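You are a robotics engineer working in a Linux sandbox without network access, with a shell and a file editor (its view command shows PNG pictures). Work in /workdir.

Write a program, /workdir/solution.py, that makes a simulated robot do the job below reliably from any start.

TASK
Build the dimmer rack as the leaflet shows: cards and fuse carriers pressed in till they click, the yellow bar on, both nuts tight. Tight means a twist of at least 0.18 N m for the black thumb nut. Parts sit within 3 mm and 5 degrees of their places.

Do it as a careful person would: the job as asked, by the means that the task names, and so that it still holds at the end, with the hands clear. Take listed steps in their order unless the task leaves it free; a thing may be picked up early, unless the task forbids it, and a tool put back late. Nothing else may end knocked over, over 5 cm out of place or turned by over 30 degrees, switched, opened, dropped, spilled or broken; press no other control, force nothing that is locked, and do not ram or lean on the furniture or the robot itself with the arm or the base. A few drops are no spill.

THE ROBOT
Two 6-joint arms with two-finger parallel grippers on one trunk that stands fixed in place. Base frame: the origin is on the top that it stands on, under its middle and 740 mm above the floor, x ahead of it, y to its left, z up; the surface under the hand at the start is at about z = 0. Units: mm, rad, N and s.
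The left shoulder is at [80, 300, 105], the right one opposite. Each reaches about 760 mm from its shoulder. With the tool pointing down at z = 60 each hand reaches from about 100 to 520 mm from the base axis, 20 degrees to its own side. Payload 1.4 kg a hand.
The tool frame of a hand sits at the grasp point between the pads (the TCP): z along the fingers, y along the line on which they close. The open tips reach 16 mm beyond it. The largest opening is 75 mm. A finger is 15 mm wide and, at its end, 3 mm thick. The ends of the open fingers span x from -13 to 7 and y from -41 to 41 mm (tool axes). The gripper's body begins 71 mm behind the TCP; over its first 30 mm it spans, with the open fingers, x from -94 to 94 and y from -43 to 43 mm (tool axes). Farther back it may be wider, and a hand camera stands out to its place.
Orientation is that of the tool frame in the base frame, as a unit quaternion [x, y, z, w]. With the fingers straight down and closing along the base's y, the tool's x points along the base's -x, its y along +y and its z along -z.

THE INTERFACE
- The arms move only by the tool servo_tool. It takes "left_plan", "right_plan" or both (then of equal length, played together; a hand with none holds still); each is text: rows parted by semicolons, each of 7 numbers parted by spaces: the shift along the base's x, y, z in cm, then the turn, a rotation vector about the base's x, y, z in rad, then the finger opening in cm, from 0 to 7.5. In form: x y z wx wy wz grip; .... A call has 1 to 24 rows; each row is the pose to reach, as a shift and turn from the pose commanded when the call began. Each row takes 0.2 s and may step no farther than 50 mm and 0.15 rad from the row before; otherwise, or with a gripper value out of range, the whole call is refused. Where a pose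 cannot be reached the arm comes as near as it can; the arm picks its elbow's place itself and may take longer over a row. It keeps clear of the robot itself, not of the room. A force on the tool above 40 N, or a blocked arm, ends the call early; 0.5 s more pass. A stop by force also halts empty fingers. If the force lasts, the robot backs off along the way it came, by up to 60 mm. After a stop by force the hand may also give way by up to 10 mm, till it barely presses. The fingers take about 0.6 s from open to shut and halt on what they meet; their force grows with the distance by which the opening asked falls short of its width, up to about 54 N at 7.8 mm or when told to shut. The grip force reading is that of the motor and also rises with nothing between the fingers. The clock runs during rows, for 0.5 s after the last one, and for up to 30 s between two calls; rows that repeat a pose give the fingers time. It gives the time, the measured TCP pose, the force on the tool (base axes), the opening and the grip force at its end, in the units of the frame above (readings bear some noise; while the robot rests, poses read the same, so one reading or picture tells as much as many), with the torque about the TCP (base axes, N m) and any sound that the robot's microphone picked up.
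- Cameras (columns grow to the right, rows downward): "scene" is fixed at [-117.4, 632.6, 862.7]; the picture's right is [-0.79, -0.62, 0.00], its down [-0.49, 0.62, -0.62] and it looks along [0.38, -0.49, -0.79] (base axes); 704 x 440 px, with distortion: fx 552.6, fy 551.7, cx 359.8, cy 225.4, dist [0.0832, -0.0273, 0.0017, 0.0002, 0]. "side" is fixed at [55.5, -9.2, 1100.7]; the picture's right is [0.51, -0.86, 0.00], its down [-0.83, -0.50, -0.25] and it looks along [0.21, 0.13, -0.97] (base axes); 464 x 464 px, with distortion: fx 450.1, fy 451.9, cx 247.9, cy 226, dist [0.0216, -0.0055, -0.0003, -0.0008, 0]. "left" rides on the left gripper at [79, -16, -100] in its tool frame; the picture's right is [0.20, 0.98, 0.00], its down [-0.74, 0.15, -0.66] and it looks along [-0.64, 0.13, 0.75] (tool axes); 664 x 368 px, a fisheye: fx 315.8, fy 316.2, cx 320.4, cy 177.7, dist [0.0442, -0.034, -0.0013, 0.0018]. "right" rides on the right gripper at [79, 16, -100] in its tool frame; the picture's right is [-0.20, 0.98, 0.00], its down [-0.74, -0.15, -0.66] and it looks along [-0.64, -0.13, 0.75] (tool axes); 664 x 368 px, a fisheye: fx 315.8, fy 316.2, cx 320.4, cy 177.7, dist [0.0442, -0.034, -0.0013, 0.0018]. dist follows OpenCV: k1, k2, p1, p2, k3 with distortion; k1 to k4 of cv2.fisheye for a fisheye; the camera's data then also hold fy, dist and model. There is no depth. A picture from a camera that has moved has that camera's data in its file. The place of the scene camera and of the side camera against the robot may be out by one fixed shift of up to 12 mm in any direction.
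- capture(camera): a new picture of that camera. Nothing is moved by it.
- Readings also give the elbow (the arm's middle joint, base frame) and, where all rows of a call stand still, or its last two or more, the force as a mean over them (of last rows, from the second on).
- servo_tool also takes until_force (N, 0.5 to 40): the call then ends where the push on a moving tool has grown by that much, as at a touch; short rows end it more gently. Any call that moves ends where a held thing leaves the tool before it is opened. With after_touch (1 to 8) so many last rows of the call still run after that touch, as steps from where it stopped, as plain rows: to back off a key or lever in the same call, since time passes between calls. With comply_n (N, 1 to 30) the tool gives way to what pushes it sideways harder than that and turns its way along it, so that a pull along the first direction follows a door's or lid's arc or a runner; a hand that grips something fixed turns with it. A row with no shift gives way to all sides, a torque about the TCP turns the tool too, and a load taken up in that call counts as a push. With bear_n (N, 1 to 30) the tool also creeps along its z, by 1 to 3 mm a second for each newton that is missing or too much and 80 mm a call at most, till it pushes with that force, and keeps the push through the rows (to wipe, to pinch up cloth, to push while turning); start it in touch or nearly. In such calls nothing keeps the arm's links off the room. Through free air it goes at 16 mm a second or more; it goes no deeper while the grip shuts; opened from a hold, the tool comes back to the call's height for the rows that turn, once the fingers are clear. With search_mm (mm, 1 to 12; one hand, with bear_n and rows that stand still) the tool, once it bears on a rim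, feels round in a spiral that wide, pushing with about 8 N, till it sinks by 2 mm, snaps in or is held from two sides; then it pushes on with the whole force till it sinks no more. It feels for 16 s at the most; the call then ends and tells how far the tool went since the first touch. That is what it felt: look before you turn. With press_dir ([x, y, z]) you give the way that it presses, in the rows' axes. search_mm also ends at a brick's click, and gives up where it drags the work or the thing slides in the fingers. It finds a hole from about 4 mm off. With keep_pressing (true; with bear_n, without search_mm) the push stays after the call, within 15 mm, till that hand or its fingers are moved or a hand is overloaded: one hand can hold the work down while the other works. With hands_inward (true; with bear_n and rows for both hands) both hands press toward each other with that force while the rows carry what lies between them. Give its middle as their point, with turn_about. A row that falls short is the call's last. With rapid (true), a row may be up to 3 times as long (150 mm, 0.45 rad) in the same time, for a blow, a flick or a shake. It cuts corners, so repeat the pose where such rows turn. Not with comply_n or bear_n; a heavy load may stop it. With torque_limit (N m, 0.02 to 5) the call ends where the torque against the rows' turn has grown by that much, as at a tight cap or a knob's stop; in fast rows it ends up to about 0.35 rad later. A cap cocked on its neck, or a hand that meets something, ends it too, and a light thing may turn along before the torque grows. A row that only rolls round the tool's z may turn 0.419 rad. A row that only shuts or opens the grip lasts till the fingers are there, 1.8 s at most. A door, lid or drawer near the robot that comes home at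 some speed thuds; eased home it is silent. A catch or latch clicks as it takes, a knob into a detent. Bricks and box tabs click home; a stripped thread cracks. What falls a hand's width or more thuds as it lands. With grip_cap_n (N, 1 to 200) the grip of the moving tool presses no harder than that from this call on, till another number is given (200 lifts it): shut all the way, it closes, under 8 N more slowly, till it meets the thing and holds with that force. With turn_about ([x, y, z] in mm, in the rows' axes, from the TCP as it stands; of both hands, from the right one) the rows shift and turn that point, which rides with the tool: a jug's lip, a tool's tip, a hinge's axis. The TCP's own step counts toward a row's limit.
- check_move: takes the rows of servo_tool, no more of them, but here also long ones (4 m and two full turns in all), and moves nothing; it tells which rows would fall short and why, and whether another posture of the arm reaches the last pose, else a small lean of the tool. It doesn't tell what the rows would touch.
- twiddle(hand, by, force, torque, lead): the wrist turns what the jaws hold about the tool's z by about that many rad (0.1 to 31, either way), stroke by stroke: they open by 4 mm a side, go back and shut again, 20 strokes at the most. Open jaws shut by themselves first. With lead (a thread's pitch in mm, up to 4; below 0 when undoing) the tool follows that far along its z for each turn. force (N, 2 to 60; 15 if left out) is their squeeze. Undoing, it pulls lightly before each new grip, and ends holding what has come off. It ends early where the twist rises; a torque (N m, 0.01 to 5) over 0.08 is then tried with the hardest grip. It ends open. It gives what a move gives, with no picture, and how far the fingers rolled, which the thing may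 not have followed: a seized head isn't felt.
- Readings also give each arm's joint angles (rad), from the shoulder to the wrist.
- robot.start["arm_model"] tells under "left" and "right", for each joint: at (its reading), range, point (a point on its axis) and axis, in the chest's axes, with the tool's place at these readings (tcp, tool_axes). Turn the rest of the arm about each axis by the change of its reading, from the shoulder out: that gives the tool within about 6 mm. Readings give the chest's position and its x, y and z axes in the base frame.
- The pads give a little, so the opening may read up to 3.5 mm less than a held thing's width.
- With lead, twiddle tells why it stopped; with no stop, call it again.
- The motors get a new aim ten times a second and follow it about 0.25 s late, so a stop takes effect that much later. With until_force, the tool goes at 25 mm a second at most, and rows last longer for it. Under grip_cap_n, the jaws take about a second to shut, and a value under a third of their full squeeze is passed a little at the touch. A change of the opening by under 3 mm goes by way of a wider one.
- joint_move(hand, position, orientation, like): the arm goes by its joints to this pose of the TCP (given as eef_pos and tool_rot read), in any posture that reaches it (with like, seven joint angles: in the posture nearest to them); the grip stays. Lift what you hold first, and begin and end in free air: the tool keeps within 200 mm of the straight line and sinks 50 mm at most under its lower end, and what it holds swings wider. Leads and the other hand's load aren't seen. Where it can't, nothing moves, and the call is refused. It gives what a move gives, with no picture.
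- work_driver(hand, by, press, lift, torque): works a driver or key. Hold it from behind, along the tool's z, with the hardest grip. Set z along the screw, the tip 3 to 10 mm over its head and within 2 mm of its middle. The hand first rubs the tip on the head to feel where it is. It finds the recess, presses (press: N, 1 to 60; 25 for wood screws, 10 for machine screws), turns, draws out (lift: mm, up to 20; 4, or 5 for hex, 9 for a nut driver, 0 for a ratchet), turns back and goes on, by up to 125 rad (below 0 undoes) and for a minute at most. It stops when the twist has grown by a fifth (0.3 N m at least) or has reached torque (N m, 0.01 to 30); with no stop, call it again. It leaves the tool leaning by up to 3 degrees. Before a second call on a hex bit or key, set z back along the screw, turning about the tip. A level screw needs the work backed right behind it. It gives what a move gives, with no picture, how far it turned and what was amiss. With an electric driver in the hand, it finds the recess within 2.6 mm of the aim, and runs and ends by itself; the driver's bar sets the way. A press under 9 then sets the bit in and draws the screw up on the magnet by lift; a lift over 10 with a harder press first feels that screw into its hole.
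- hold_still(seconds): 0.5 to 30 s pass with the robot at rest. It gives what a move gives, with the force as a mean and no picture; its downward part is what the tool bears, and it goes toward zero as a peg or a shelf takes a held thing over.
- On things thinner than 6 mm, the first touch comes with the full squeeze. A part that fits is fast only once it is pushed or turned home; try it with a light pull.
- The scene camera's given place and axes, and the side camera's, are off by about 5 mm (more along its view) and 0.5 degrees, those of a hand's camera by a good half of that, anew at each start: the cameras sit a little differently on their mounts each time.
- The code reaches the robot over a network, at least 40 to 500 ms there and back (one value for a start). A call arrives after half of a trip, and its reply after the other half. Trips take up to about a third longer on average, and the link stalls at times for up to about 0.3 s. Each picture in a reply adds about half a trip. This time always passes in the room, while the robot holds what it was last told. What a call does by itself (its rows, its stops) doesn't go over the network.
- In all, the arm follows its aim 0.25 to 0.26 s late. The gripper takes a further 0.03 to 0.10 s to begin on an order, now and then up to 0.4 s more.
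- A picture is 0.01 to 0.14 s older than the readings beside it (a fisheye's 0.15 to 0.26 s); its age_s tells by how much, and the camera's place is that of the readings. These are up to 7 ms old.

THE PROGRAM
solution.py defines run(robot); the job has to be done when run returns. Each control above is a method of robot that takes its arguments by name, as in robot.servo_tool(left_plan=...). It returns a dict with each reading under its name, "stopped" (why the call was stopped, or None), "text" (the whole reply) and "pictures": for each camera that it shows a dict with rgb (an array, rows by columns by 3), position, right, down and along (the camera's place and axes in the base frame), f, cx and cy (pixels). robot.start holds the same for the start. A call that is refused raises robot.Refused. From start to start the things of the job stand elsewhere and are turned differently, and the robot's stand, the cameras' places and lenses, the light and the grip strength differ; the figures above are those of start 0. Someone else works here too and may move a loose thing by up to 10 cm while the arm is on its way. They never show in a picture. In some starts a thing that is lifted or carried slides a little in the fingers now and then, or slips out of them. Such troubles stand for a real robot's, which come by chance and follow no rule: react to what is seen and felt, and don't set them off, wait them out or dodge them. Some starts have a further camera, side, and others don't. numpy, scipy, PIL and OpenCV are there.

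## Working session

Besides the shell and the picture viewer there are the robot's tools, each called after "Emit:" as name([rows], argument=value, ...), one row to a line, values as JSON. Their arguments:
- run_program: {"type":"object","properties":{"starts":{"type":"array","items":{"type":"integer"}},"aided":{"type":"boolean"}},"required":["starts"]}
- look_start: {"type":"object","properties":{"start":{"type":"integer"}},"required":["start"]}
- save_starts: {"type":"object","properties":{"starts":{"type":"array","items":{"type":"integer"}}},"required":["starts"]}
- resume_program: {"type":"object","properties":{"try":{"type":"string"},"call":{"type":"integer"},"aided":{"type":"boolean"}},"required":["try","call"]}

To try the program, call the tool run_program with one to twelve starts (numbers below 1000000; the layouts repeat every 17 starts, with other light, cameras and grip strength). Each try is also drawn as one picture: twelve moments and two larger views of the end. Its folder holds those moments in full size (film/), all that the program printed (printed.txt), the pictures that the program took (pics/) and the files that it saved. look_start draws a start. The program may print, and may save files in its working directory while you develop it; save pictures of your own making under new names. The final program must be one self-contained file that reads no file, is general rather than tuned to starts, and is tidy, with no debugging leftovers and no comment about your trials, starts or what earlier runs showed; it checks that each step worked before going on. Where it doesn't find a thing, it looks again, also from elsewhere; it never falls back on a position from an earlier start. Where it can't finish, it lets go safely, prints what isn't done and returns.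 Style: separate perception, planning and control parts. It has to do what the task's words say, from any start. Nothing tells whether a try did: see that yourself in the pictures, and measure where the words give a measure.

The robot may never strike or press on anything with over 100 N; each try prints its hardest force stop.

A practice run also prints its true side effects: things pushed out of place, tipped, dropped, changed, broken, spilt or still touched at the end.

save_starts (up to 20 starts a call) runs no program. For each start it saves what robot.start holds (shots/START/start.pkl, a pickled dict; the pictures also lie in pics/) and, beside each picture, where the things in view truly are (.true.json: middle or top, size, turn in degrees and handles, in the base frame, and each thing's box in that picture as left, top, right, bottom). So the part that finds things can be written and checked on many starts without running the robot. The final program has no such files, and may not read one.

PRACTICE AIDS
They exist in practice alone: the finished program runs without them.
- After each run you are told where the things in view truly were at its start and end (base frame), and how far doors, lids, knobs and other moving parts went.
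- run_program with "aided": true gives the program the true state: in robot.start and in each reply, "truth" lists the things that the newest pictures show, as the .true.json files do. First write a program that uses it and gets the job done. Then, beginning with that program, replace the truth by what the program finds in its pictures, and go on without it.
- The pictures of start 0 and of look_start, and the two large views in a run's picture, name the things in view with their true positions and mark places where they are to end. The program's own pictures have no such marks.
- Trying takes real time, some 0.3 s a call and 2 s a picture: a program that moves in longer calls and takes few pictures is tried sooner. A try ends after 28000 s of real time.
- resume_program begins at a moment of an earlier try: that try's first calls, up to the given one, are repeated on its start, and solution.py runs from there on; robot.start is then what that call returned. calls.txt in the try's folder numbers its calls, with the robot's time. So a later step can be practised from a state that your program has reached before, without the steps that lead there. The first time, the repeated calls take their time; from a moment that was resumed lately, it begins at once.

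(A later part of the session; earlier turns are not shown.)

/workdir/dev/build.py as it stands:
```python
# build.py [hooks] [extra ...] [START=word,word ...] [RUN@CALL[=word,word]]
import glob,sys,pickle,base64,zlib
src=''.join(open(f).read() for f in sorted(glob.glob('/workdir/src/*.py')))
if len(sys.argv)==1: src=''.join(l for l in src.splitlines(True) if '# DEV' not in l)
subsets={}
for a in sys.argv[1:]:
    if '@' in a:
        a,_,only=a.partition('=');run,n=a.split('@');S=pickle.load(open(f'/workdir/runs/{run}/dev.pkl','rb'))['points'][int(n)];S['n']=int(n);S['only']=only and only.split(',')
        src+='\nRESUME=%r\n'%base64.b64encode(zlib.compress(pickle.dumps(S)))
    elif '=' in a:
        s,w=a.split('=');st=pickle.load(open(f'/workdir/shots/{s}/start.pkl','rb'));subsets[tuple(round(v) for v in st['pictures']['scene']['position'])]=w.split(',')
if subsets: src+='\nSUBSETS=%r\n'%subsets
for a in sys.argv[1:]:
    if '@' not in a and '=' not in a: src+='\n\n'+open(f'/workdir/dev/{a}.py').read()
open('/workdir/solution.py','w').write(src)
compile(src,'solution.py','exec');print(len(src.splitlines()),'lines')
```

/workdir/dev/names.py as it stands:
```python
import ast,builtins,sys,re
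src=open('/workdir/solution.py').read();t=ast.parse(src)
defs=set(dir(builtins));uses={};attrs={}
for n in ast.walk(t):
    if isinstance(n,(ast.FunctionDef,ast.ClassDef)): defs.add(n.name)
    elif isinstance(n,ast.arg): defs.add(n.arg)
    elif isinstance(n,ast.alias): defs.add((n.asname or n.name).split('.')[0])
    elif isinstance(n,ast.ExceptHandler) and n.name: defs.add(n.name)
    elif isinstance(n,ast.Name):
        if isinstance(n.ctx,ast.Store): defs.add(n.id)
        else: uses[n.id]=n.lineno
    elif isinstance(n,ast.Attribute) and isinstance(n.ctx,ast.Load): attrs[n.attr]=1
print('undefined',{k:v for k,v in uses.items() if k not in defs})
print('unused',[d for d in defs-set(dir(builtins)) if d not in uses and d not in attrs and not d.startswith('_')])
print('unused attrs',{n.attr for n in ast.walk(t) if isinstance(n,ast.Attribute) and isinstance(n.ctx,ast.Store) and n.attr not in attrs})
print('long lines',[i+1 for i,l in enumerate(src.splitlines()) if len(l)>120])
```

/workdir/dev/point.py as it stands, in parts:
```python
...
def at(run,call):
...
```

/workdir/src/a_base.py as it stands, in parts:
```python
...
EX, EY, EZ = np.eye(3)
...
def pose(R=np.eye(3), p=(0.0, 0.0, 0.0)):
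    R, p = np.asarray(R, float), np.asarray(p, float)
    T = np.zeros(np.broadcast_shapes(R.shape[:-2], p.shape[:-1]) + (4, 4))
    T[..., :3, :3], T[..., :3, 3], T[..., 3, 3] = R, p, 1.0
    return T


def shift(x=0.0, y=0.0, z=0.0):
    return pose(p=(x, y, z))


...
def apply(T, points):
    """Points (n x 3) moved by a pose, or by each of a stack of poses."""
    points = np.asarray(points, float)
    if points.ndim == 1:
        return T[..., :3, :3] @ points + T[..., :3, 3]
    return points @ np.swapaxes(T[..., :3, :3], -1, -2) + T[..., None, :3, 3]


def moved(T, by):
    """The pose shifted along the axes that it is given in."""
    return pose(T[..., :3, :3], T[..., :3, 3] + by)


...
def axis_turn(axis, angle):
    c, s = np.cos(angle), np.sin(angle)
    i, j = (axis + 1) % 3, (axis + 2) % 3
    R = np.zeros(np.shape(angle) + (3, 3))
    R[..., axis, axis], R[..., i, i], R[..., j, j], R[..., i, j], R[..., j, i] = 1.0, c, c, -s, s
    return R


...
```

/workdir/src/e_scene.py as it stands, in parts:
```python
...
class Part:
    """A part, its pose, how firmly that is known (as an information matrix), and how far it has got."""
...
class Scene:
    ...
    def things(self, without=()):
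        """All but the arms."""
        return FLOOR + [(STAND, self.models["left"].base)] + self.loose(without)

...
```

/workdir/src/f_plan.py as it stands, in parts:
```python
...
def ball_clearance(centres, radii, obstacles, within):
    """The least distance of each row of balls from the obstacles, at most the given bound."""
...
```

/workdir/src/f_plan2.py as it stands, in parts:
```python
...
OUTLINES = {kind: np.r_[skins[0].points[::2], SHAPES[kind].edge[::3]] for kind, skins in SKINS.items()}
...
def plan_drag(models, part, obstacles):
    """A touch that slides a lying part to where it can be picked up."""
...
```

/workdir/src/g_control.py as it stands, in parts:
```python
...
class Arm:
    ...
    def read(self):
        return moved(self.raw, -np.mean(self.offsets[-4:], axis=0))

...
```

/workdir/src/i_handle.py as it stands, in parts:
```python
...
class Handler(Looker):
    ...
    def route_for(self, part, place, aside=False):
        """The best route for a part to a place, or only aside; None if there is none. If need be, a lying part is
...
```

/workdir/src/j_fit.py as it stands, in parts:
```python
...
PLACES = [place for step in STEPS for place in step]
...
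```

```bash
cd /workdir; cat > tmp/s4.py <<'EOF'
exec(open('/workdir/dev/point.py').read())
job,sc,D=at('027_start3404',445)
place=[p for p in PLACES if p.name=='fuse carrier 3'][0]
rng=np.random.default_rng(1)
xs=(370,300,230,150,-200,-280,-350,-400);ys=(580,500,420,300,150,0,-150,-328,-420,-500,-580)
for x in xs:
    row=''
    for y in ys:
        T=pose(axis_turn(2,rng.uniform(0,6.28))@axis_turn(0,math.pi/2),(0,0,0))@shift(0,0,-20);T=moved(T,(x,y,8))
        if ball_clearance(apply(T,OUTLINES['fuse carrier'])[None]+2*EZ,np.zeros(len(OUTLINES['fuse carrier'])),sc.things(),10.)[0]<0: row+='     .';continue
        p=Part('fuse carrier',T,np.eye(6));r=job.route_for(p,place)
        row+=' %5.1f'%r.cost if r else '  drag' if plan_drag(sc.models,p,sc.things()) else '  NONE'
    print('%5d'%x,row,flush=True)
EOF
OMP_NUM_THREADS=1 timeout 560 python3 tmp/s4.py
```

```text
  370   NONE  NONE  NONE  NONE     .     .     .  NONE  NONE  NONE  NONE
  300   NONE   6.5   2.7   5.6     .     .     .   7.7   5.6   2.6  drag
  230    7.6   7.7   3.2   5.9     .     .     .   6.7   6.4   5.6   4.6
  150    8.9   6.0   2.8     .     .     .     .     .   2.6   2.6   9.1
 -200    4.8   5.7   5.8   7.2   5.3   5.3   5.3   7.3   4.2   5.5  drag
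 -280    2.7   2.7   5.5     .   5.9   4.4   5.3     .     .   5.3   5.1
 -350    6.4   5.7   5.7     .   2.6     .   5.5     .   6.2   5.7   8.1
 -400    2.9   5.2   5.2  drag   5.6     .   2.7  NONE   5.7   5.6   9.1
```

```bash
cd /workdir; grep "c41[1-7] " runs/028_start3404/dev.txt | cut -c1-200; for r in 025 027; do cat runs/${r}_start*/dev.txt | grep TROUBLE | sed 's/.*TROUBLE//' ; done | sort | uniq -c | sort -rn
```

```text
[1172 c411 v7 cpu15]     servo_tool right {'right_plan': 2} t 820.8 F [-0.03, 0.02, 0.03] Mz -0.04 gap 32.0 0.0  
[1175 c412 v7 cpu15]     servo_tool right {'right_plan': 15} t 824.4 F [0.11, 0.3, 0.21] Mz 0.0 gap 32.0 0.1  
[1177 c413 v8 cpu15]       look right share 0.88 off [ 0.28 -1.14  0.88  0.06 -0.04 -0.23]
[1177 c413 v8 cpu16]       locate fuse carrier gain 1.54 share 0.74 cells 295 by [-0.25 -0.07  0.25  0.69  0.12 -0.08]
[1178 c413 v8 cpu16]       strays [('nut', np.float32(2.22), 319), ('fuse carrier', np.float32(1.54), 295)]
[1180 c414 v8 cpu16]     servo_tool right {'right_plan': 4, 'until_force': 12} t 827.0 F [0.5, 0.3, 0.2] Mz -0.01 gap 32.0 0.0  
[1180 c414 v8 cpu16]          settle [ 0.68 -0.98  0.05]
[1183 c415 v8 cpu16]     servo_tool right {'right_plan': 7, 'until_force': 12} t 829.0 F [-2.3, -2.0, 6.5] Mz -0.36 gap 31.5 0.1  
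[1183 c415 v8 cpu16]          settle [ 1.53 -5.03  5.24]
[1183 c415 v8 cpu16]       gripped fuse carrier width 16.0 gap 31.5 off [ 1.02  3.31 -6.57 -0.27 -0.42  0.5 ]
[1184 c416 v8 cpu16]     servo_tool right {'right_plan': 2} t 830.0 F [-2.53, -1.77, 5.44] Mz -0.29 gap 31.5 0.1  
[1186 c417 v8 cpu16]     servo_tool right {'right_plan': 7} t 832.0 F [0.6, -1.5, 0.8] Mz -0.02 gap 32.0 0.0  
[1186 c417 v8 cpu16] TROUBLE the fingers didn't get the fuse carrier 
     41  no fuse carrier can be taken up 
      9  a fuse carrier is nowhere to be seen 
      6  the fuse carrier isn't where it was 
      5  the triac card isn't where it was 
      3  the nut isn't where it was 
      2  the triac card has slipped out 
      2  the power card has slipped out 
      2  the power card has slid in the fingers 
      2  the fuse carrier has slid in the fingers 
      1  the triac card hasn't stayed where it was laid 
      1  the triac card has slid in the fingers 
      1  the right arm was stopped on its way 
      1  the nut has slipped out 
      1  the fuse carrier has slipped out 
      1  the fingers didn't get the triac card 
      1  the fingers didn't get the nut 
      1  the control card isn't where it was 
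      1  the control card has slipped out 
      1  the control card has slid in the fingers 
      1  the bar isn't where it was 
      1  the bar has slipped out 
```

```bash
cd /workdir; cp -r src dev/old/src_029; python3 dev/build.py hooks; python3 dev/names.py
```

```text
2766 lines
undefined {}
unused ['sys', 'true_of']
unused attrs {'number'}
long lines [1058, 1172, 1210, 1233, 1240, 1256, 2248, 2414, 2473, 2588, 2696, 2702, 2719, 2720, 2729, 2730, 2731, 2734, 2737, 2745, 2764]
```

Emit:
run_program(starts=[5100,5101,5103,5104,5105,5107,5110,5111,5113,5114,5115,5116], aided=true)

```text
start 5100: the program ran to its end; ended at 1539 s after 709 calls; force stops 0; side effects: none; picture: runs/029_start5100/film.png
truly, at the start (base frame, mm): locking bar middle [255.0, 367.0, 23.0], turned -90.0 degrees; power card middle [370.0, 364.0, 60.0], turned -90.0 degrees; triac card middle [365.0, 481.0, 20.0], turned 151.0 degrees; control card middle [348.0, -69.0, 36.0], turned -154.0 degrees; triac card middle [231.0, -231.0, 28.0], turned 7.0 degrees; triac card middle [414.0, 314.0, 43.0], turned 90.0 degrees; fuse carrier middle [179.0, 76.0, 20.0], turned 116.0 degrees; fuse carrier middle [158.0, -37.0, 20.0], turned 29.0 degrees; fuse carrier middle [232.0, -84.0, 16.0], turned 90.0 degrees; black thumb nut middle [252.0, -341.0, 8.0], turned -17.0 degrees; black thumb nut middle [470.0, 109.0, 16.0], turned 91.0 degrees; dimmer rack case middle [325.0, 115.0, 66.0], turned -90.0 degrees; rack kitting board middle [375.0, 115.0, 22.0], turned -90.0 degrees; leaflet middle [660.0, 159.0, 133.0], turned -96.0 degrees
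truly, at the end (base frame, mm): locking bar middle [306.0, 116.0, 108.0], turned -90.0 degrees; power card middle [351.0, 175.0, 72.0], turned -90.0 degrees; triac card middle [350.0, 85.0, 72.0], turned -90.0 degrees; control card middle [351.0, 115.0, 73.0], turned -90.0 degrees; triac card middle [351.0, 145.0, 72.0], turned -90.0 degrees; triac card middle [351.0, 55.0, 72.0], turned -90.0 degrees; fuse carrier middle [263.0, 165.0, 50.0], turned 108.0 degrees; fuse carrier middle [263.0, 115.0, 51.0], turned 34.0 degrees; fuse carrier middle [263.0, 65.0, 50.0], turned 123.0 degrees; black thumb nut middle [307.0, 11.0, 121.0], turned 4.0 degrees; black thumb nut middle [307.0, 219.0, 121.0], turned 61.0 degrees; dimmer rack case middle [325.0, 115.0, 66.0], turned -90.0 degrees
The rack is built.
calls 709 views 169 cpu 131 real 3329

start 5101: the program ran to its end; ended at 1513 s after 720 calls; force stops 0; side effects: none; picture: runs/029_start5101/film.png
truly, at the start (base frame, mm): locking bar middle [255.0, 67.0, 23.0], turned -90.0 degrees; power card middle [461.0, -130.0, 20.0], turned -157.0 degrees; triac card middle [306.0, 122.0, 52.0], turned 104.0 degrees; control card middle [441.0, -430.0, 58.0], turned 81.0 degrees; triac card middle [189.0, -405.0, 16.0], turned 29.0 degrees; triac card middle [210.0, -143.0, 30.0], turned -9.0 degrees; fuse carrier middle [209.0, -357.0, 8.0], turned 21.0 degrees; fuse carrier middle [288.0, -583.0, 20.0], turned 171.0 degrees; fuse carrier middle [211.0, -570.0, 20.0], turned 124.0 degrees; black thumb nut middle [270.0, -630.0, 8.0], turned 45.0 degrees; black thumb nut middle [316.0, -487.0, 16.0], turned -99.0 degrees; scrap tray middle [245.0, 495.0, 13.0], turned -92.0 degrees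; red thumb nut middle [375.0, 572.0, 83.0], turned -90.0 degrees; clamp bar middle [375.0, 670.0, 70.0], turned -90.0 degrees; burnt module middle [375.0, 670.0, 59.0], turned -90.0 degrees; heater controller block middle [375.0, 670.0, 43.0], turned -90.0 degrees
truly, at the end (base frame, mm): locking bar middle [306.0, -185.0, 108.0], turned -90.0 degrees; power card middle [350.0, -125.0, 72.0], turned -90.0 degrees; triac card middle [350.0, -215.0, 72.0], turned -90.0 degrees; control card middle [350.0, -185.0, 72.0], turned -90.0 degrees; triac card middle [350.0, -245.0, 72.0], turned -90.0 degrees; triac card middle [350.0, -155.0, 72.0], turned -90.0 degrees; fuse carrier middle [262.0, -235.0, 51.0], turned -162.0 degrees; fuse carrier middle [262.0, -185.0, 50.0], turned -136.0 degrees; fuse carrier middle [262.0, -135.0, 50.0], turned -177.0 degrees; black thumb nut middle [306.0, -81.0, 121.0], turned 118.0 degrees; black thumb nut middle [306.0, -289.0, 121.0], turned -145.0 degrees; dimmer rack case middle [324.0, -185.0, 66.0], turned -90.0 degrees; rack kitting board middle [375.0, -185.0, 22.0], turned -90.0 degrees; scrap tray middle [245.0, 495.0, 13.0], turned -92.0 degrees; red thumb nut middle [375.0, 572.0, 83.0], turned -90.0 degrees
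The rack is built.
calls 720 views 165 cpu 105 real 3270

start 5103: the program ran to its end; ended at 1691 s after 754 calls; force stops 0; side effects: none; picture: runs/029_start5103/film.png
truly, at the start (base frame, mm): locking bar middle [255.0, 318.0, 23.0], turned -89.0 degrees; power card middle [198.0, 279.0, 24.0], turned 134.0 degrees; triac card middle [412.0, 428.0, 30.0], turned -90.0 degrees; control card middle [162.0, -250.0, 9.0], turned -178.0 degrees; triac card middle [456.0, -98.0, 38.0], turned -80.0 degrees; triac card middle [208.0, 182.0, 25.0], turned -31.0 degrees; fuse carrier middle [221.0, -346.0, 20.0], turned 154.0 degrees; fuse carrier middle [282.0, -173.0, 28.0], turned 132.0 degrees; fuse carrier middle [333.0, -256.0, 28.0], turned -136.0 degrees; black thumb nut middle [400.0, -275.0, 16.0], turned -163.0 degrees; black thumb nut middle [441.0, -9.0, 16.0], turned 58.0 degrees; dimmer rack case middle [325.0, 65.0, 66.0], turned -90.0 degrees; rack kitting board middle [375.0, 65.0, 22.0], turned -90.0 degrees; leaflet middle [656.0, 150.0, 133.0], turned -93.0 degrees
truly, at the end (base frame, mm): locking bar middle [306.0, 66.0, 108.0], turned -90.0 degrees; power card middle [350.0, 125.0, 72.0], turned -90.0 degrees; triac card middle [350.0, 5.0, 72.0], turned -90.0 degrees; control card middle [350.0, 65.0, 72.0], turned -90.0 degrees; triac card middle [350.0, 95.0, 72.0], turned -90.0 degrees; triac card middle [350.0, 35.0, 73.0], turned -90.0 degrees; fuse carrier middle [262.0, 15.0, 50.0], turned -166.0 degrees; fuse carrier middle [262.0, 65.0, 50.0], turned 172.0 degrees; fuse carrier middle [262.0, 115.0, 50.0], turned -84.0 degrees; black thumb nut middle [307.0, 169.0, 121.0], turned -97.0 degrees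; black thumb nut middle [306.0, -39.0, 121.0], turned 32.0 degrees
The rack is built.
calls 754 views 177 cpu 143 real 3444

start 5104: the program ran to its end; ended at 1677 s after 751 calls; force stops 0; side effects: none; picture: runs/029_start5104/film.png
truly, at the start (base frame, mm): locking bar middle [255.0, 267.0, 23.0], turned -90.0 degrees; power card middle [143.0, 151.0, 12.0], turned 152.0 degrees; triac card middle [373.0, 364.0, 20.0], turned 145.0 degrees; control card middle [244.0, -359.0, 28.0], turned 42.0 degrees; triac card middle [320.0, -158.0, 39.0], turned -93.0 degrees; triac card middle [452.0, 337.0, 34.0], turned -1.0 degrees; fuse carrier middle [473.0, -68.0, 28.0], turned 173.0 degrees; fuse carrier middle [148.0, -286.0, 8.0], turned -113.0 degrees; fuse carrier middle [195.0, -214.0, 20.0], turned 90.0 degrees; black thumb nut middle [358.0, -299.0, 16.0], turned -55.0 degrees; black thumb nut middle [183.0, -59.0, 8.0], turned 43.0 degrees; dimmer rack case middle [325.0, 15.0, 66.0], turned -90.0 degrees; rack kitting board middle [375.0, 15.0, 22.0], turned -90.0 degrees; leaflet middle [652.0, -45.0, 133.0], turned -93.0 degrees
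truly, at the end (base frame, mm): locking bar middle [306.0, 16.0, 108.0], turned -90.0 degrees; power card middle [350.0, 75.0, 72.0], turned -90.0 degrees; triac card middle [350.0, -15.0, 72.0], turned -90.0 degrees; control card middle [350.0, 15.0, 72.0], turned -90.0 degrees; triac card middle [350.0, -45.0, 72.0], turned -90.0 degrees; triac card middle [350.0, 45.0, 72.0], turned -90.0 degrees; fuse carrier middle [263.0, 65.0, 50.0], turned -170.0 degrees; fuse carrier middle [262.0, -35.0, 50.0], turned -92.0 degrees; fuse carrier middle [262.0, 15.0, 50.0], turned 160.0 degrees; black thumb nut middle [306.0, -89.0, 121.0], turned 45.0 degrees; black thumb nut middle [307.0, 119.0, 121.0], turned -3.0 degrees
The rack is built.
calls 751 views 177 cpu 135 real 3543

start 5105: the program ran to its end; ended at 1724 s after 711 calls; force stops 0; side effects: none; picture: runs/029_start5105/film.png
truly, at the start (base frame, mm): locking bar middle [255.0, 367.0, 23.0], turned -90.0 degrees; power card middle [377.0, 400.0, 35.0], turned -99.0 degrees; triac card middle [344.0, 473.0, 20.0], turned -82.0 degrees; control card middle [419.0, -65.0, 44.0], turned -100.0 degrees; triac card middle [175.0, -78.0, 15.0], turned 46.0 degrees; triac card middle [370.0, 304.0, 60.0], turned -90.0 degrees; fuse carrier middle [214.0, 71.0, 20.0], turned -80.0 degrees; fuse carrier middle [195.0, -277.0, 20.0], turned -143.0 degrees; fuse carrier middle [352.0, -33.0, 16.0], turned -132.0 degrees; black thumb nut middle [437.0, -190.0, 16.0], turned -26.0 degrees; black thumb nut middle [376.0, -214.0, 16.0], turned -10.0 degrees; dimmer rack case middle [325.0, 115.0, 66.0], turned -90.0 degrees; rack kitting board middle [375.0, 115.0, 22.0], turned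 -90.0 degrees; leaflet middle [661.0, 44.0, 133.0], turned -86.0 degrees
truly, at the end (base frame, mm): locking bar middle [306.0, 115.0, 108.0], turned -90.0 degrees; power card middle [350.0, 175.0, 72.0], turned -90.0 degrees; triac card middle [350.0, 55.0, 72.0], turned -90.0 degrees; control card middle [350.0, 115.0, 73.0], turned -90.0 degrees; triac card middle [350.0, 85.0, 72.0], turned -90.0 degrees; triac card middle [350.0, 145.0, 72.0], turned -90.0 degrees; fuse carrier middle [263.0, 165.0, 50.0], turned -49.0 degrees; fuse carrier middle [263.0, 115.0, 50.0], turned -140.0 degrees; fuse carrier middle [263.0, 65.0, 50.0], turned 27.0 degrees; black thumb nut middle [307.0, 11.0, 121.0], turned -29.0 degrees; black thumb nut middle [307.0, 219.0, 121.0], turned 32.0 degrees; dimmer rack case middle [325.0, 115.0, 66.0], turned -90.0 degrees
The rack is built.
calls 711 views 161 cpu 117 real 3623

start 5107: the program ran to its end; ended at 1563 s after 687 calls; force stops 0; side effects: none; picture: runs/029_start5107/film.png
truly, at the start (base frame, mm): locking bar middle [255.0, 367.0, 23.0], turned -89.0 degrees; power card middle [224.0, 210.0, 25.0], turned -5.0 degrees; triac card middle [370.0, 424.0, 60.0], turned -90.0 degrees; control card middle [441.0, -203.0, 16.0], turned -93.0 degrees; triac card middle [173.0, -58.0, 15.0], turned -21.0 degrees; triac card middle [498.0, 114.0, 19.0], turned 91.0 degrees; fuse carrier middle [320.0, -171.0, 28.0], turned 17.0 degrees; fuse carrier middle [461.0, -75.0, 28.0], turned -77.0 degrees; fuse carrier middle [375.0, -250.0, 28.0], turned -112.0 degrees; black thumb nut middle [320.0, -229.0, 16.0], turned -55.0 degrees; black thumb nut middle [314.0, -47.0, 16.0], turned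 68.0 degrees; dimmer rack case middle [325.0, 115.0, 66.0], turned -90.0 degrees; rack kitting board middle [375.0, 115.0, 22.0], turned -90.0 degrees; leaflet middle [641.0, 69.0, 133.0], turned -90.0 degrees
truly, at the end (base frame, mm): locking bar middle [306.0, 115.0, 108.0], turned -90.0 degrees; power card middle [351.0, 175.0, 72.0], turned -90.0 degrees; triac card middle [350.0, 145.0, 72.0], turned -90.0 degrees; control card middle [350.0, 115.0, 72.0], turned -90.0 degrees; triac card middle [350.0, 85.0, 73.0], turned -90.0 degrees; triac card middle [350.0, 55.0, 72.0], turned -90.0 degrees; fuse carrier middle [263.0, 115.0, 50.0], turned 23.0 degrees; fuse carrier middle [263.0, 65.0, 50.0], turned -44.0 degrees; fuse carrier middle [263.0, 165.0, 50.0], turned -63.0 degrees; black thumb nut middle [306.0, 11.0, 121.0], turned 39.0 degrees; black thumb nut middle [307.0, 219.0, 121.0], turned 70.0 degrees; dimmer rack case middle [325.0, 115.0, 66.0], turned -90.0 degrees
The rack is built.
calls 687 views 156 cpu 121 real 3501

start 5110: the program ran to its end; ended at 1843 s after 794 calls; force stops 0; side effects: none; picture: runs/029_start5110/film.png
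truly, at the start (base frame, mm): locking bar middle [258.0, 268.0, 23.0], turned -88.0 degrees; power card middle [210.0, 183.0, 19.0], turned 12.0 degrees; triac card middle [446.0, 421.0, 17.0], turned -127.0 degrees; control card middle [197.0, -286.0, 25.0], turned -1.0 degrees; triac card middle [192.0, -110.0, 20.0], turned 63.0 degrees; triac card middle [497.0, 113.0, 20.0], turned 7.0 degrees; fuse carrier middle [228.0, -407.0, 20.0], turned 110.0 degrees; fuse carrier middle [447.0, -172.0, 28.0], turned 128.0 degrees; black thumb nut middle [172.0, 17.0, 8.0], turned 145.0 degrees; black thumb nut middle [299.0, -228.0, 16.0], turned 110.0 degrees; dimmer rack case middle [325.0, 15.0, 66.0], turned -90.0 degrees; rack kitting board middle [375.0, 15.0, 22.0], turned -90.0 degrees; leaflet middle [644.0, 29.0, 133.0], turned -90.0 degrees; scrap tray middle [245.0, 695.0, 13.0], turned -92.0 degrees
truly, at the end (base frame, mm): locking bar middle [306.0, 15.0, 108.0], turned -90.0 degrees; power card middle [350.0, 75.0, 72.0], turned -90.0 degrees; triac card middle [350.0, -15.0, 72.0], turned -90.0 degrees; control card middle [350.0, 15.0, 72.0], turned -90.0 degrees; triac card middle [350.0, 45.0, 72.0], turned -90.0 degrees; triac card middle [350.0, -45.0, 72.0], turned -90.0 degrees; fuse carrier middle [263.0, 15.0, 50.0], turned -35.0 degrees; fuse carrier middle [262.0, -35.0, 50.0], turned -118.0 degrees; fuse carrier middle [263.0, 65.0, 50.0], turned -162.0 degrees; black thumb nut middle [307.0, 119.0, 121.0], turned 120.0 degrees; black thumb nut middle [306.0, -89.0, 121.0], turned 179.0 degrees
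The rack is built.
calls 794 views 196 cpu 183 real 3663

start 5111: the program ran to its end; ended at 1546 s after 724 calls; force stops 0; side effects: none; picture: runs/029_start5111/film.png
truly, at the start (base frame, mm): locking bar middle [255.0, 67.0, 23.0], turned -90.0 degrees; power card middle [141.0, 141.0, 12.0], turned 111.0 degrees; triac card middle [226.0, -28.0, 25.0], turned -11.0 degrees; control card middle [146.0, -242.0, 9.0], turned -156.0 degrees; triac card middle [504.0, -360.0, 20.0], turned -22.0 degrees; triac card middle [370.0, 4.0, 60.0], turned -90.0 degrees; fuse carrier middle [274.0, -621.0, 20.0], turned 110.0 degrees; fuse carrier middle [285.0, -340.0, 28.0], turned -126.0 degrees; fuse carrier middle [176.0, -358.0, 20.0], turned -104.0 degrees; black thumb nut middle [468.0, -454.0, 16.0], turned 82.0 degrees; black thumb nut middle [350.0, -360.0, 16.0], turned -143.0 degrees; dimmer rack case middle [325.0, -185.0, 66.0], turned -90.0 degrees; rack kitting board middle [375.0, -185.0, 22.0], turned -90.0 degrees; scrap tray middle [245.0, 495.0, 13.0], turned -92.0 degrees; red thumb nut middle [375.0, 572.0, 83.0], turned -90.0 degrees; leaflet middle [668.0, -153.0, 133.0], turned -87.0 degrees
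truly, at the end (base frame, mm): locking bar middle [306.0, -185.0, 108.0], turned -90.0 degrees; power card middle [350.0, -125.0, 72.0], turned -90.0 degrees; triac card middle [350.0, -215.0, 73.0], turned -90.0 degrees; control card middle [350.0, -185.0, 72.0], turned -90.0 degrees; triac card middle [350.0, -245.0, 72.0], turned -90.0 degrees; triac card middle [350.0, -155.0, 72.0], turned -90.0 degrees; fuse carrier middle [262.0, -134.0, 50.0], turned 161.0 degrees; fuse carrier middle [262.0, -184.0, 50.0], turned 40.0 degrees; fuse carrier middle [262.0, -234.0, 50.0], turned -104.0 degrees; black thumb nut middle [306.0, -289.0, 121.0], turned 87.0 degrees; black thumb nut middle [306.0, -81.0, 121.0], turned -89.0 degrees; dimmer rack case middle [324.0, -185.0, 66.0], turned -90.0 degrees
The rack is built.
calls 724 views 173 cpu 115 real 3375

start 5113: the program ran to its end; ended at 1958 s after 831 calls; force stops 0; side effects: none; picture: runs/029_start5113/film.png
truly, at the start (base frame, mm): locking bar middle [255.0, 167.0, 23.0], turned -90.0 degrees; power card middle [354.0, 119.0, 34.0], turned -11.0 degrees; triac card middle [358.0, 294.0, 11.0], turned -109.0 degrees; control card middle [369.0, -382.0, 16.0], turned -127.0 degrees; triac card middle [370.0, -276.0, 60.0], turned -90.0 degrees; triac card middle [169.0, -13.0, 12.0], turned -93.0 degrees; fuse carrier middle [168.0, -465.0, 20.0], turned 32.0 degrees; fuse carrier middle [271.0, -467.0, 11.0], turned -20.0 degrees; fuse carrier middle [207.0, -227.0, 20.0], turned -123.0 degrees; black thumb nut middle [114.0, -214.0, 8.0], turned 6.0 degrees; black thumb nut middle [237.0, -409.0, 16.0], turned 174.0 degrees; dimmer rack case middle [325.0, -85.0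, 66.0], turned -90.0 degrees; rack kitting board middle [375.0, -85.0, 22.0], turned -90.0 degrees; leaflet middle [654.0, -128.0, 133.0], turned -92.0 degrees; scrap tray middle [245.0, 595.0, 13.0], turned -92.0 degrees; red thumb nut middle [375.0, 672.0, 83.0], turned -90.0 degrees
truly, at the end (base frame, mm): locking bar middle [306.0, -86.0, 108.0], turned -90.0 degrees; power card middle [350.0, -25.0, 72.0], turned -90.0 degrees; triac card middle [350.0, -145.0, 72.0], turned -90.0 degrees; control card middle [350.0, -85.0, 72.0], turned -90.0 degrees; triac card middle [350.0, -55.0, 72.0], turned -90.0 degrees; triac card middle [350.0, -115.0, 72.0], turned -90.0 degrees; fuse carrier middle [263.0, -35.0, 50.0], turned -180.0 degrees; fuse carrier middle [262.0, -135.0, 50.0], turned 46.0 degrees; fuse carrier middle [262.0, -85.0, 50.0], turned -52.0 degrees; black thumb nut middle [307.0, 19.0, 121.0], turned 118.0 degrees; black thumb nut middle [306.0, -189.0, 121.0], turned 177.0 degrees; dimmer rack case middle [324.0, -85.0, 66.0], turned -90.0 degrees
The rack is built.
calls 831 views 190 cpu 165 real 3900

start 5114: the program ran to its end; ended at 1808 s after 795 calls; force stops 0; side effects: none; picture: runs/029_start5114/film.png
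truly, at the start (base frame, mm): locking bar middle [205.0, 217.0, 23.0], turned -90.0 degrees; power card middle [302.0, 285.0, 34.0], turned -168.0 degrees; triac card middle [107.0, 190.0, 61.0], turned -136.0 degrees; control card middle [415.0, -320.0, 16.0], turned -16.0 degrees; triac card middle [320.0, -226.0, 60.0], turned -90.0 degrees; triac card middle [452.0, -7.0, 19.0], turned 95.0 degrees; fuse carrier middle [114.0, -74.0, 20.0], turned 43.0 degrees; fuse carrier middle [315.0, -343.0, 28.0], turned -21.0 degrees; fuse carrier middle [126.0, -212.0, 20.0], turned 148.0 degrees; black thumb nut middle [164.0, -343.0, 11.0], turned -42.0 degrees; black thumb nut middle [179.0, -215.0, 16.0], turned -143.0 degrees; dimmer rack case middle [275.0, -35.0, 66.0], turned -90.0 degrees; rack kitting board middle [325.0, -35.0, 22.0], turned -90.0 degrees; leaflet middle [609.0, -54.0, 133.0], turned -86.0 degrees; scrap tray middle [195.0, 645.0, 13.0], turned -92.0 degrees
truly, at the end (base frame, mm): locking bar middle [256.0, -35.0, 108.0], turned -90.0 degrees; power card middle [300.0, 25.0, 72.0], turned -90.0 degrees; triac card middle [300.0, -95.0, 72.0], turned -90.0 degrees; control card middle [300.0, -35.0, 72.0], turned -90.0 degrees; triac card middle [300.0, -5.0, 72.0], turned -90.0 degrees; triac card middle [300.0, -65.0, 72.0], turned -90.0 degrees; fuse carrier middle [213.0, 15.0, 50.0], turned 40.0 degrees; fuse carrier middle [213.0, -35.0, 50.0], turned 60.0 degrees; fuse carrier middle [212.0, -85.0, 50.0], turned -54.0 degrees; black thumb nut middle [256.0, -139.0, 121.0], turned -130.0 degrees; black thumb nut middle [257.0, 69.0, 121.0], turned -98.0 degrees
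The rack is built.
calls 795 views 187 cpu 121 real 3751

start 5115: the program ran to its end; ended at 1736 s after 775 calls; force stops 0; side effects: none; picture: runs/029_start5115/film.png
truly, at the start (base frame, mm): locking bar middle [255.0, 267.0, 23.0], turned -90.0 degrees; power card middle [456.0, 211.0, 42.0], turned -153.0 degrees; triac card middle [450.0, 259.0, 43.0], turned 44.0 degrees; control card middle [449.0, -212.0, 37.0], turned 169.0 degrees; triac card middle [317.0, -471.0, 12.0], turned -67.0 degrees; triac card middle [412.0, 379.0, 27.0], turned -91.0 degrees; fuse carrier middle [230.0, -209.0, 28.0], turned -18.0 degrees; fuse carrier middle [174.0, -296.0, 20.0], turned -114.0 degrees; fuse carrier middle [178.0, -119.0, 20.0], turned -30.0 degrees; black thumb nut middle [465.0, -47.0, 16.0], turned 71.0 degrees; black thumb nut middle [384.0, -328.0, 16.0], turned -141.0 degrees; dimmer rack case middle [325.0, 15.0, 66.0], turned -90.0 degrees; rack kitting board middle [375.0, 15.0, 22.0], turned -90.0 degrees; leaflet middle [669.0, -93.0, 133.0], turned -87.0 degrees; scrap tray middle [245.0, 695.0, 13.0], turned -92.0 degrees
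truly, at the end (base frame, mm): locking bar middle [307.0, 16.0, 108.0], turned -90.0 degrees; power card middle [351.0, 75.0, 72.0], turned -90.0 degrees; triac card middle [350.0, 45.0, 72.0], turned -90.0 degrees; control card middle [350.0, 15.0, 72.0], turned -90.0 degrees; triac card middle [350.0, -45.0, 72.0], turned -90.0 degrees; triac card middle [350.0, -15.0, 72.0], turned -90.0 degrees; fuse carrier middle [263.0, 15.0, 50.0], turned 30.0 degrees; fuse carrier middle [262.0, -35.0, 50.0], turned 70.0 degrees; fuse carrier middle [263.0, 65.0, 50.0], turned -48.0 degrees; black thumb nut middle [306.0, -89.0, 121.0], turned 58.0 degrees; black thumb nut middle [307.0, 119.0, 121.0], turned -140.0 degrees
The rack is built.
calls 775 views 180 cpu 130 real 3685

start 5116: the program ran to its end; ended at 1515 s after 699 calls; force stops 0; side effects: none; picture: runs/029_start5116/film.png
truly, at the start (base frame, mm): locking bar middle [255.0, 317.0, 23.0], turned -90.0 degrees; power card middle [370.0, 314.0, 60.0], turned -90.0 degrees; triac card middle [416.0, 405.0, 37.0], turned -91.0 degrees; control card middle [384.0, -77.0, 56.0], turned -90.0 degrees; triac card middle [398.0, -203.0, 36.0], turned -158.0 degrees; triac card middle [422.0, 255.0, 48.0], turned 167.0 degrees; fuse carrier middle [242.0, -128.0, 28.0], turned -74.0 degrees; fuse carrier middle [207.0, -232.0, 20.0], turned -172.0 degrees; fuse carrier middle [199.0, -67.0, 20.0], turned -86.0 degrees; black thumb nut middle [346.0, -292.0, 16.0], turned -99.0 degrees; black thumb nut middle [225.0, -327.0, 9.0], turned -152.0 degrees; dimmer rack case middle [325.0, 65.0, 66.0], turned -90.0 degrees; rack kitting board middle [375.0, 65.0, 22.0], turned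 -90.0 degrees; leaflet middle [652.0, 21.0, 133.0], turned -90.0 degrees
truly, at the end (base frame, mm): locking bar middle [306.0, 66.0, 108.0], turned -90.0 degrees; power card middle [351.0, 125.0, 72.0], turned -90.0 degrees; triac card middle [350.0, 35.0, 72.0], turned -90.0 degrees; control card middle [350.0, 65.0, 72.0], turned -90.0 degrees; triac card middle [350.0, 95.0, 72.0], turned -90.0 degrees; triac card middle [350.0, 5.0, 72.0], turned -90.0 degrees; fuse carrier middle [262.0, 65.0, 50.0], turned -48.0 degrees; fuse carrier middle [262.0, 15.0, 50.0], turned -107.0 degrees; fuse carrier middle [262.0, 115.0, 51.0], turned -107.0 degrees; black thumb nut middle [306.0, -39.0, 121.0], turned -114.0 degrees; black thumb nut middle [306.0, 169.0, 121.0], turned 1.0 degrees
The rack is built.
calls 699 views 166 cpu 112 real 3279
```

```bash
cd /workdir; cat dev/sumrun.sh; for d in runs/029_start*; do echo "== $d"; grep "TROUBLE\|  drag\|no room\|REFUSED\|stopped in" $d/dev.txt | cut -c1-150 | head -14; done
```

```text
#!/bin/sh
# sumrun.sh RUN: troubles, stops and weak finds of each start
for d in /workdir/runs/$1_*; do s=${d##*start}
grep -n "TROUBLE\|no room\|drag \|passed its limit\|leant\|blocked" $d/dev.txt | sed 's/{.*_plan.*gap//; s/\[[0-9]* c\([0-9]*\) v[0-9]* cpu[0-9]*\] */c\1 /' | cut -c1-120 | head -${2:-10} | sed "s/^/$s /"
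done
== runs/029_start5100
[360 c63 v21 cpu41] TROUBLE the control card has slid in the fingers 
[375 c68 v23 cpu42] TROUBLE the control card isn't where it was 
[1663 c397 v110 cpu96]       no room to open left 22.0 75.0
[2570 c563 v144 cpu110]     servo_tool left {'left_plan': 24, 'torque_limit': 0.15} t 1201.4 F [1.0, 1.6, 1.3] Mz -0.05 gap 24.6 31.8 stopped in row 8
[2641 c579 v146 cpu112] TROUBLE the nut isn't where it was 
[3277 c695 v168 cpu130]     servo_tool left {'left_plan': 21, 'torque_limit': 0.15} t 1515.2 F [0.2, -0.4, -0.4] Mz -0.03 gap 24.3 30.3 stopped in row
== runs/029_start5101
[397 c77 v25 cpu41] TROUBLE the control card isn't where it was 
[2566 c596 v152 cpu97]     servo_tool right {'right_plan': 24, 'torque_limit': 0.15} t 1225.0 F [0.7, 0.7, 1.0] Mz -0.04 gap 24.4 31.0 stopped in row 
[3203 c702 v164 cpu104]     servo_tool right {'right_plan': 24, 'torque_limit': 0.15} t 1483.8 F [0.7, 0.7, 0.6] Mz -0.02 gap 24.0 31.4 stopped in row
== runs/029_start5103
[2049 c482 v132 cpu109] TROUBLE the nut isn't where it was 
[2735 c610 v156 cpu131]     servo_tool left {'left_plan': 24, 'torque_limit': 0.15} t 1340.8 F [0.9, -1.6, 1.6] Mz -0.03 gap 24.5 33.1 stopped in row 
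[3374 c737 v176 cpu143]     servo_tool right {'right_plan': 24, 'torque_limit': 0.15} t 1659.1 F [-1.0, 1.4, 1.3] Mz -0.04 gap 24.5 32.7 stopped in ro
== runs/029_start5104
[1239 c312 v86 cpu67]     servo_tool right {'right_plan': 20} t 660.0 F [-1.1, 0.3, 0.5] Mz 0.01 gap 0.0 34.6 stopped in row 16 (right hand): the held
[1239 c312 v86 cpu67] TROUBLE the fuse carrier has slipped out 
[1240 c312 v86 cpu67]       no room to open right 0.0 75.0
[2847 c619 v160 cpu129]     servo_tool left {'left_plan': 24, 'torque_limit': 0.15} t 1364.0 F [-0.3, 0.5, 0.6] Mz -0.02 gap 24.1 33.4 stopped in row 
[3479 c734 v176 cpu134]     servo_tool right {'right_plan': 24, 'torque_limit': 0.15} t 1646.7 F [-1.0, 0.7, 1.2] Mz -0.01 gap 24.1 33.6 stopped in ro
== runs/029_start5105
[1731 c375 v106 cpu85]     servo_tool right {'right_plan': 7, 'until_force': 12} t 867.6 F [-0.7, 0.1, 1.7] Mz 0.02 gap 32.5 0.1 stopped in row 6 (rig
[1735 c377 v106 cpu85] TROUBLE the fingers didn't get the fuse carrier 
[1845 c402 v113 cpu92] TROUBLE the fuse carrier has slid in the fingers 
[2881 c571 v148 cpu112]     servo_tool left {'left_plan': 24, 'torque_limit': 0.15} t 1372.3 F [0.0, 0.6, 0.7] Mz -0.04 gap 24.5 32.2 stopped in row 7
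[3575 c698 v160 cpu117]     servo_tool left {'left_plan': 20, 'torque_limit': 0.15} t 1697.9 F [-0.3, 0.2, -0.1] Mz 0.0 gap 24.5 31.7 stopped in row 5
== runs/029_start5107
[693 c159 v45 cpu53] TROUBLE the right arm was stopped on its way 
[2746 c554 v143 cpu113]     servo_tool left {'left_plan': 24, 'torque_limit': 0.15} t 1243.3 F [0.2, -0.5, -0.1] Mz -0.06 gap 24.3 32.3 stopped in row
[3403 c666 v155 cpu121]     servo_tool left {'left_plan': 21, 'torque_limit': 0.15} t 1528.3 F [0.0, 0.0, -0.1] Mz 0.01 gap 23.9 31.1 stopped in row 3
== runs/029_start5110
[1559 c377 v110 cpu122]     servo_tool right {'right_plan': 24} t 846.3 F [0.4, -0.5, 0.5] Mz -0.02 gap 0.0 44.6 stopped in row 15 (right hand): the h
[1559 c377 v110 cpu122] TROUBLE the fuse carrier has slipped out 
[1560 c377 v110 cpu122]       no room to open right 0.0 75.0
[1866 c448 v129 cpu146] TROUBLE the fuse carrier isn't where it was 
[2205 c527 v152 cpu161] TROUBLE the fuse carrier has slid in the fingers 
[3055 c670 v181 cpu176]     servo_tool left {'left_plan': 24, 'torque_limit': 0.15} t 1534.4 F [0.2, -0.7, 1.5] Mz 0.02 gap 24.4 31.3 stopped in row 8
[3611 c777 v195 cpu183]     servo_tool right {'right_plan': 24, 'torque_limit': 0.15} t 1812.3 F [-0.2, 1.2, 0.2] Mz -0.06 gap 24.8 31.8 stopped in ro
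== runs/029_start5111
[622 c159 v44 cpu55] TROUBLE the control card has slid in the fingers 
[2753 c605 v160 cpu108]     servo_tool right {'right_plan': 24, 'torque_limit': 0.15} t 1264.8 F [-0.8, -0.2, 0.9] Mz -0.06 gap 24.4 32.3 stopped in r
[3313 c708 v172 cpu115]     servo_tool right {'right_plan': 24, 'torque_limit': 0.15} t 1519.2 F [1.3, 0.6, 1.3] Mz -0.02 gap 24.0 31.4 stopped in row
== runs/029_start5113
[1937 c441 v116 cpu99] TROUBLE the fuse carrier has slid in the fingers 
[1992 c451 v119 cpu105] TROUBLE the fuse carrier isn't where it was 
[2054 c470 v123 cpu109] TROUBLE the fingers didn't get the fuse carrier 
[2129 c486 v130 cpu122]   drag fuse carrier [ -96.66 -303.98   16.66] right [ 0.  0. -1.] [ 22.98 -19.28   0.  ]
[2167 c493 v131 cpu123]       dragged [ 18.88 -13.77  -5.45] [ 22.98 -19.28   0.  ] F [-0.2 -0.2  1. ] ('fuse ', [287.0, -389.0, 16.0], 171.0, 90)
[3257 c694 v171 cpu154]     servo_tool left {'left_plan': 22, 'torque_limit': 0.15} t 1607.3 F [-1.2, 1.3, 0.8] Mz -0.06 gap 24.4 30.9 stopped in row 
[3846 c815 v189 cpu164]     servo_tool right {'right_plan': 24, 'torque_limit': 0.15} t 1926.8 F [0.3, 0.6, -0.3] Mz -0.05 gap 24.4 32.1 stopped in ro
== runs/029_start5114
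[48 c13 v3 cpu2]     servo_tool left {'left_plan': 24} t 38.1 F [0.1, -0.5, 1.2] Mz -0.01 gap 74.9 0.0 stopped in row 5 (left hand): the arm was block
[50 c14 v3 cpu2] TROUBLE the left arm was stopped on its way 
[53 c15 v3 cpu2]     servo_tool left {'left_plan': 24} t 42.2 F [0.0, 0.2, -0.2] Mz -0.01 gap 74.9 0.0 stopped in row 6 (left hand): the arm was block
[55 c17 v3 cpu3]     servo_tool left {'left_plan': 7} t 44.7 F [-0.2, 0.4, -0.5] Mz 0.01 gap 74.9 0.1 stopped in row 3 (left hand): the arm was blocke
[59 c19 v3 cpu3]     servo_tool left {'left_plan': 7} t 47.6 F [0.0, 1.6, -2.1] Mz 0.0 gap 74.9 0.2 stopped in row 4 (left hand): the arm was blocked 
[155 c43 v12 cpu6]     servo_tool left {'left_plan': 20} t 105.0 F [-1.0, -0.2, 0.2] Mz 0.0 gap 74.9 0.1 stopped in row 17 (left hand): the arm was bl
[1185 c295 v79 cpu59] TROUBLE the triac card isn't where it was 
[1422 c350 v93 cpu72] TROUBLE the triac card hasn't stayed where it was laid 
[3074 c649 v166 cpu111]     servo_tool left {'left_plan': 24, 'torque_limit': 0.15} t 1457.8 F [0.1, 0.6, 0.0] Mz -0.02 gap 24.3 30.9 stopped in row 8
[3710 c781 v186 cpu120]     servo_tool right {'right_plan': 24, 'torque_limit': 0.15} t 1781.0 F [-1.1, 0.6, 0.0] Mz 0.05 gap 24.3 31.8 stopped in row
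== runs/029_start5115
[426 c98 v32 cpu43] TROUBLE the power card isn't where it was 
[426 c98 v32 cpu43]       no room to open left 13.0 75.0
[471 c110 v36 cpu50] TROUBLE the power card isn't where it was 
[472 c110 v36 cpu50]       no room to open left 13.0 75.0
[3012 c646 v167 cpu124]     servo_tool left {'left_plan': 24, 'torque_limit': 0.15} t 1423.6 F [-0.5, -0.7, 1.4] Mz -0.03 gap 24.4 34.1 stopped in row
[3623 c758 v179 cpu130]     servo_tool right {'right_plan': 24, 'torque_limit': 0.15} t 1705.0 F [0.3, 1.0, -0.4] Mz -0.03 gap 24.4 33.7 stopped in ro
== runs/029_start5116
[981 c263 v76 cpu59] TROUBLE the triac card isn't where it was 
[981 c263 v76 cpu59]       no room to open left 18.0 75.0
[2598 c585 v153 cpu103]     servo_tool left {'left_plan': 24, 'torque_limit': 0.15} t 1230.2 F [1.5, 0.0, -0.4] Mz -0.07 gap 24.3 30.3 stopped in row 
[3219 c684 v165 cpu110]     servo_tool right {'right_plan': 24, 'torque_limit': 0.15} t 1487.8 F [0.9, 1.1, 1.7] Mz -0.01 gap 24.7 30.8 stopped in row
```

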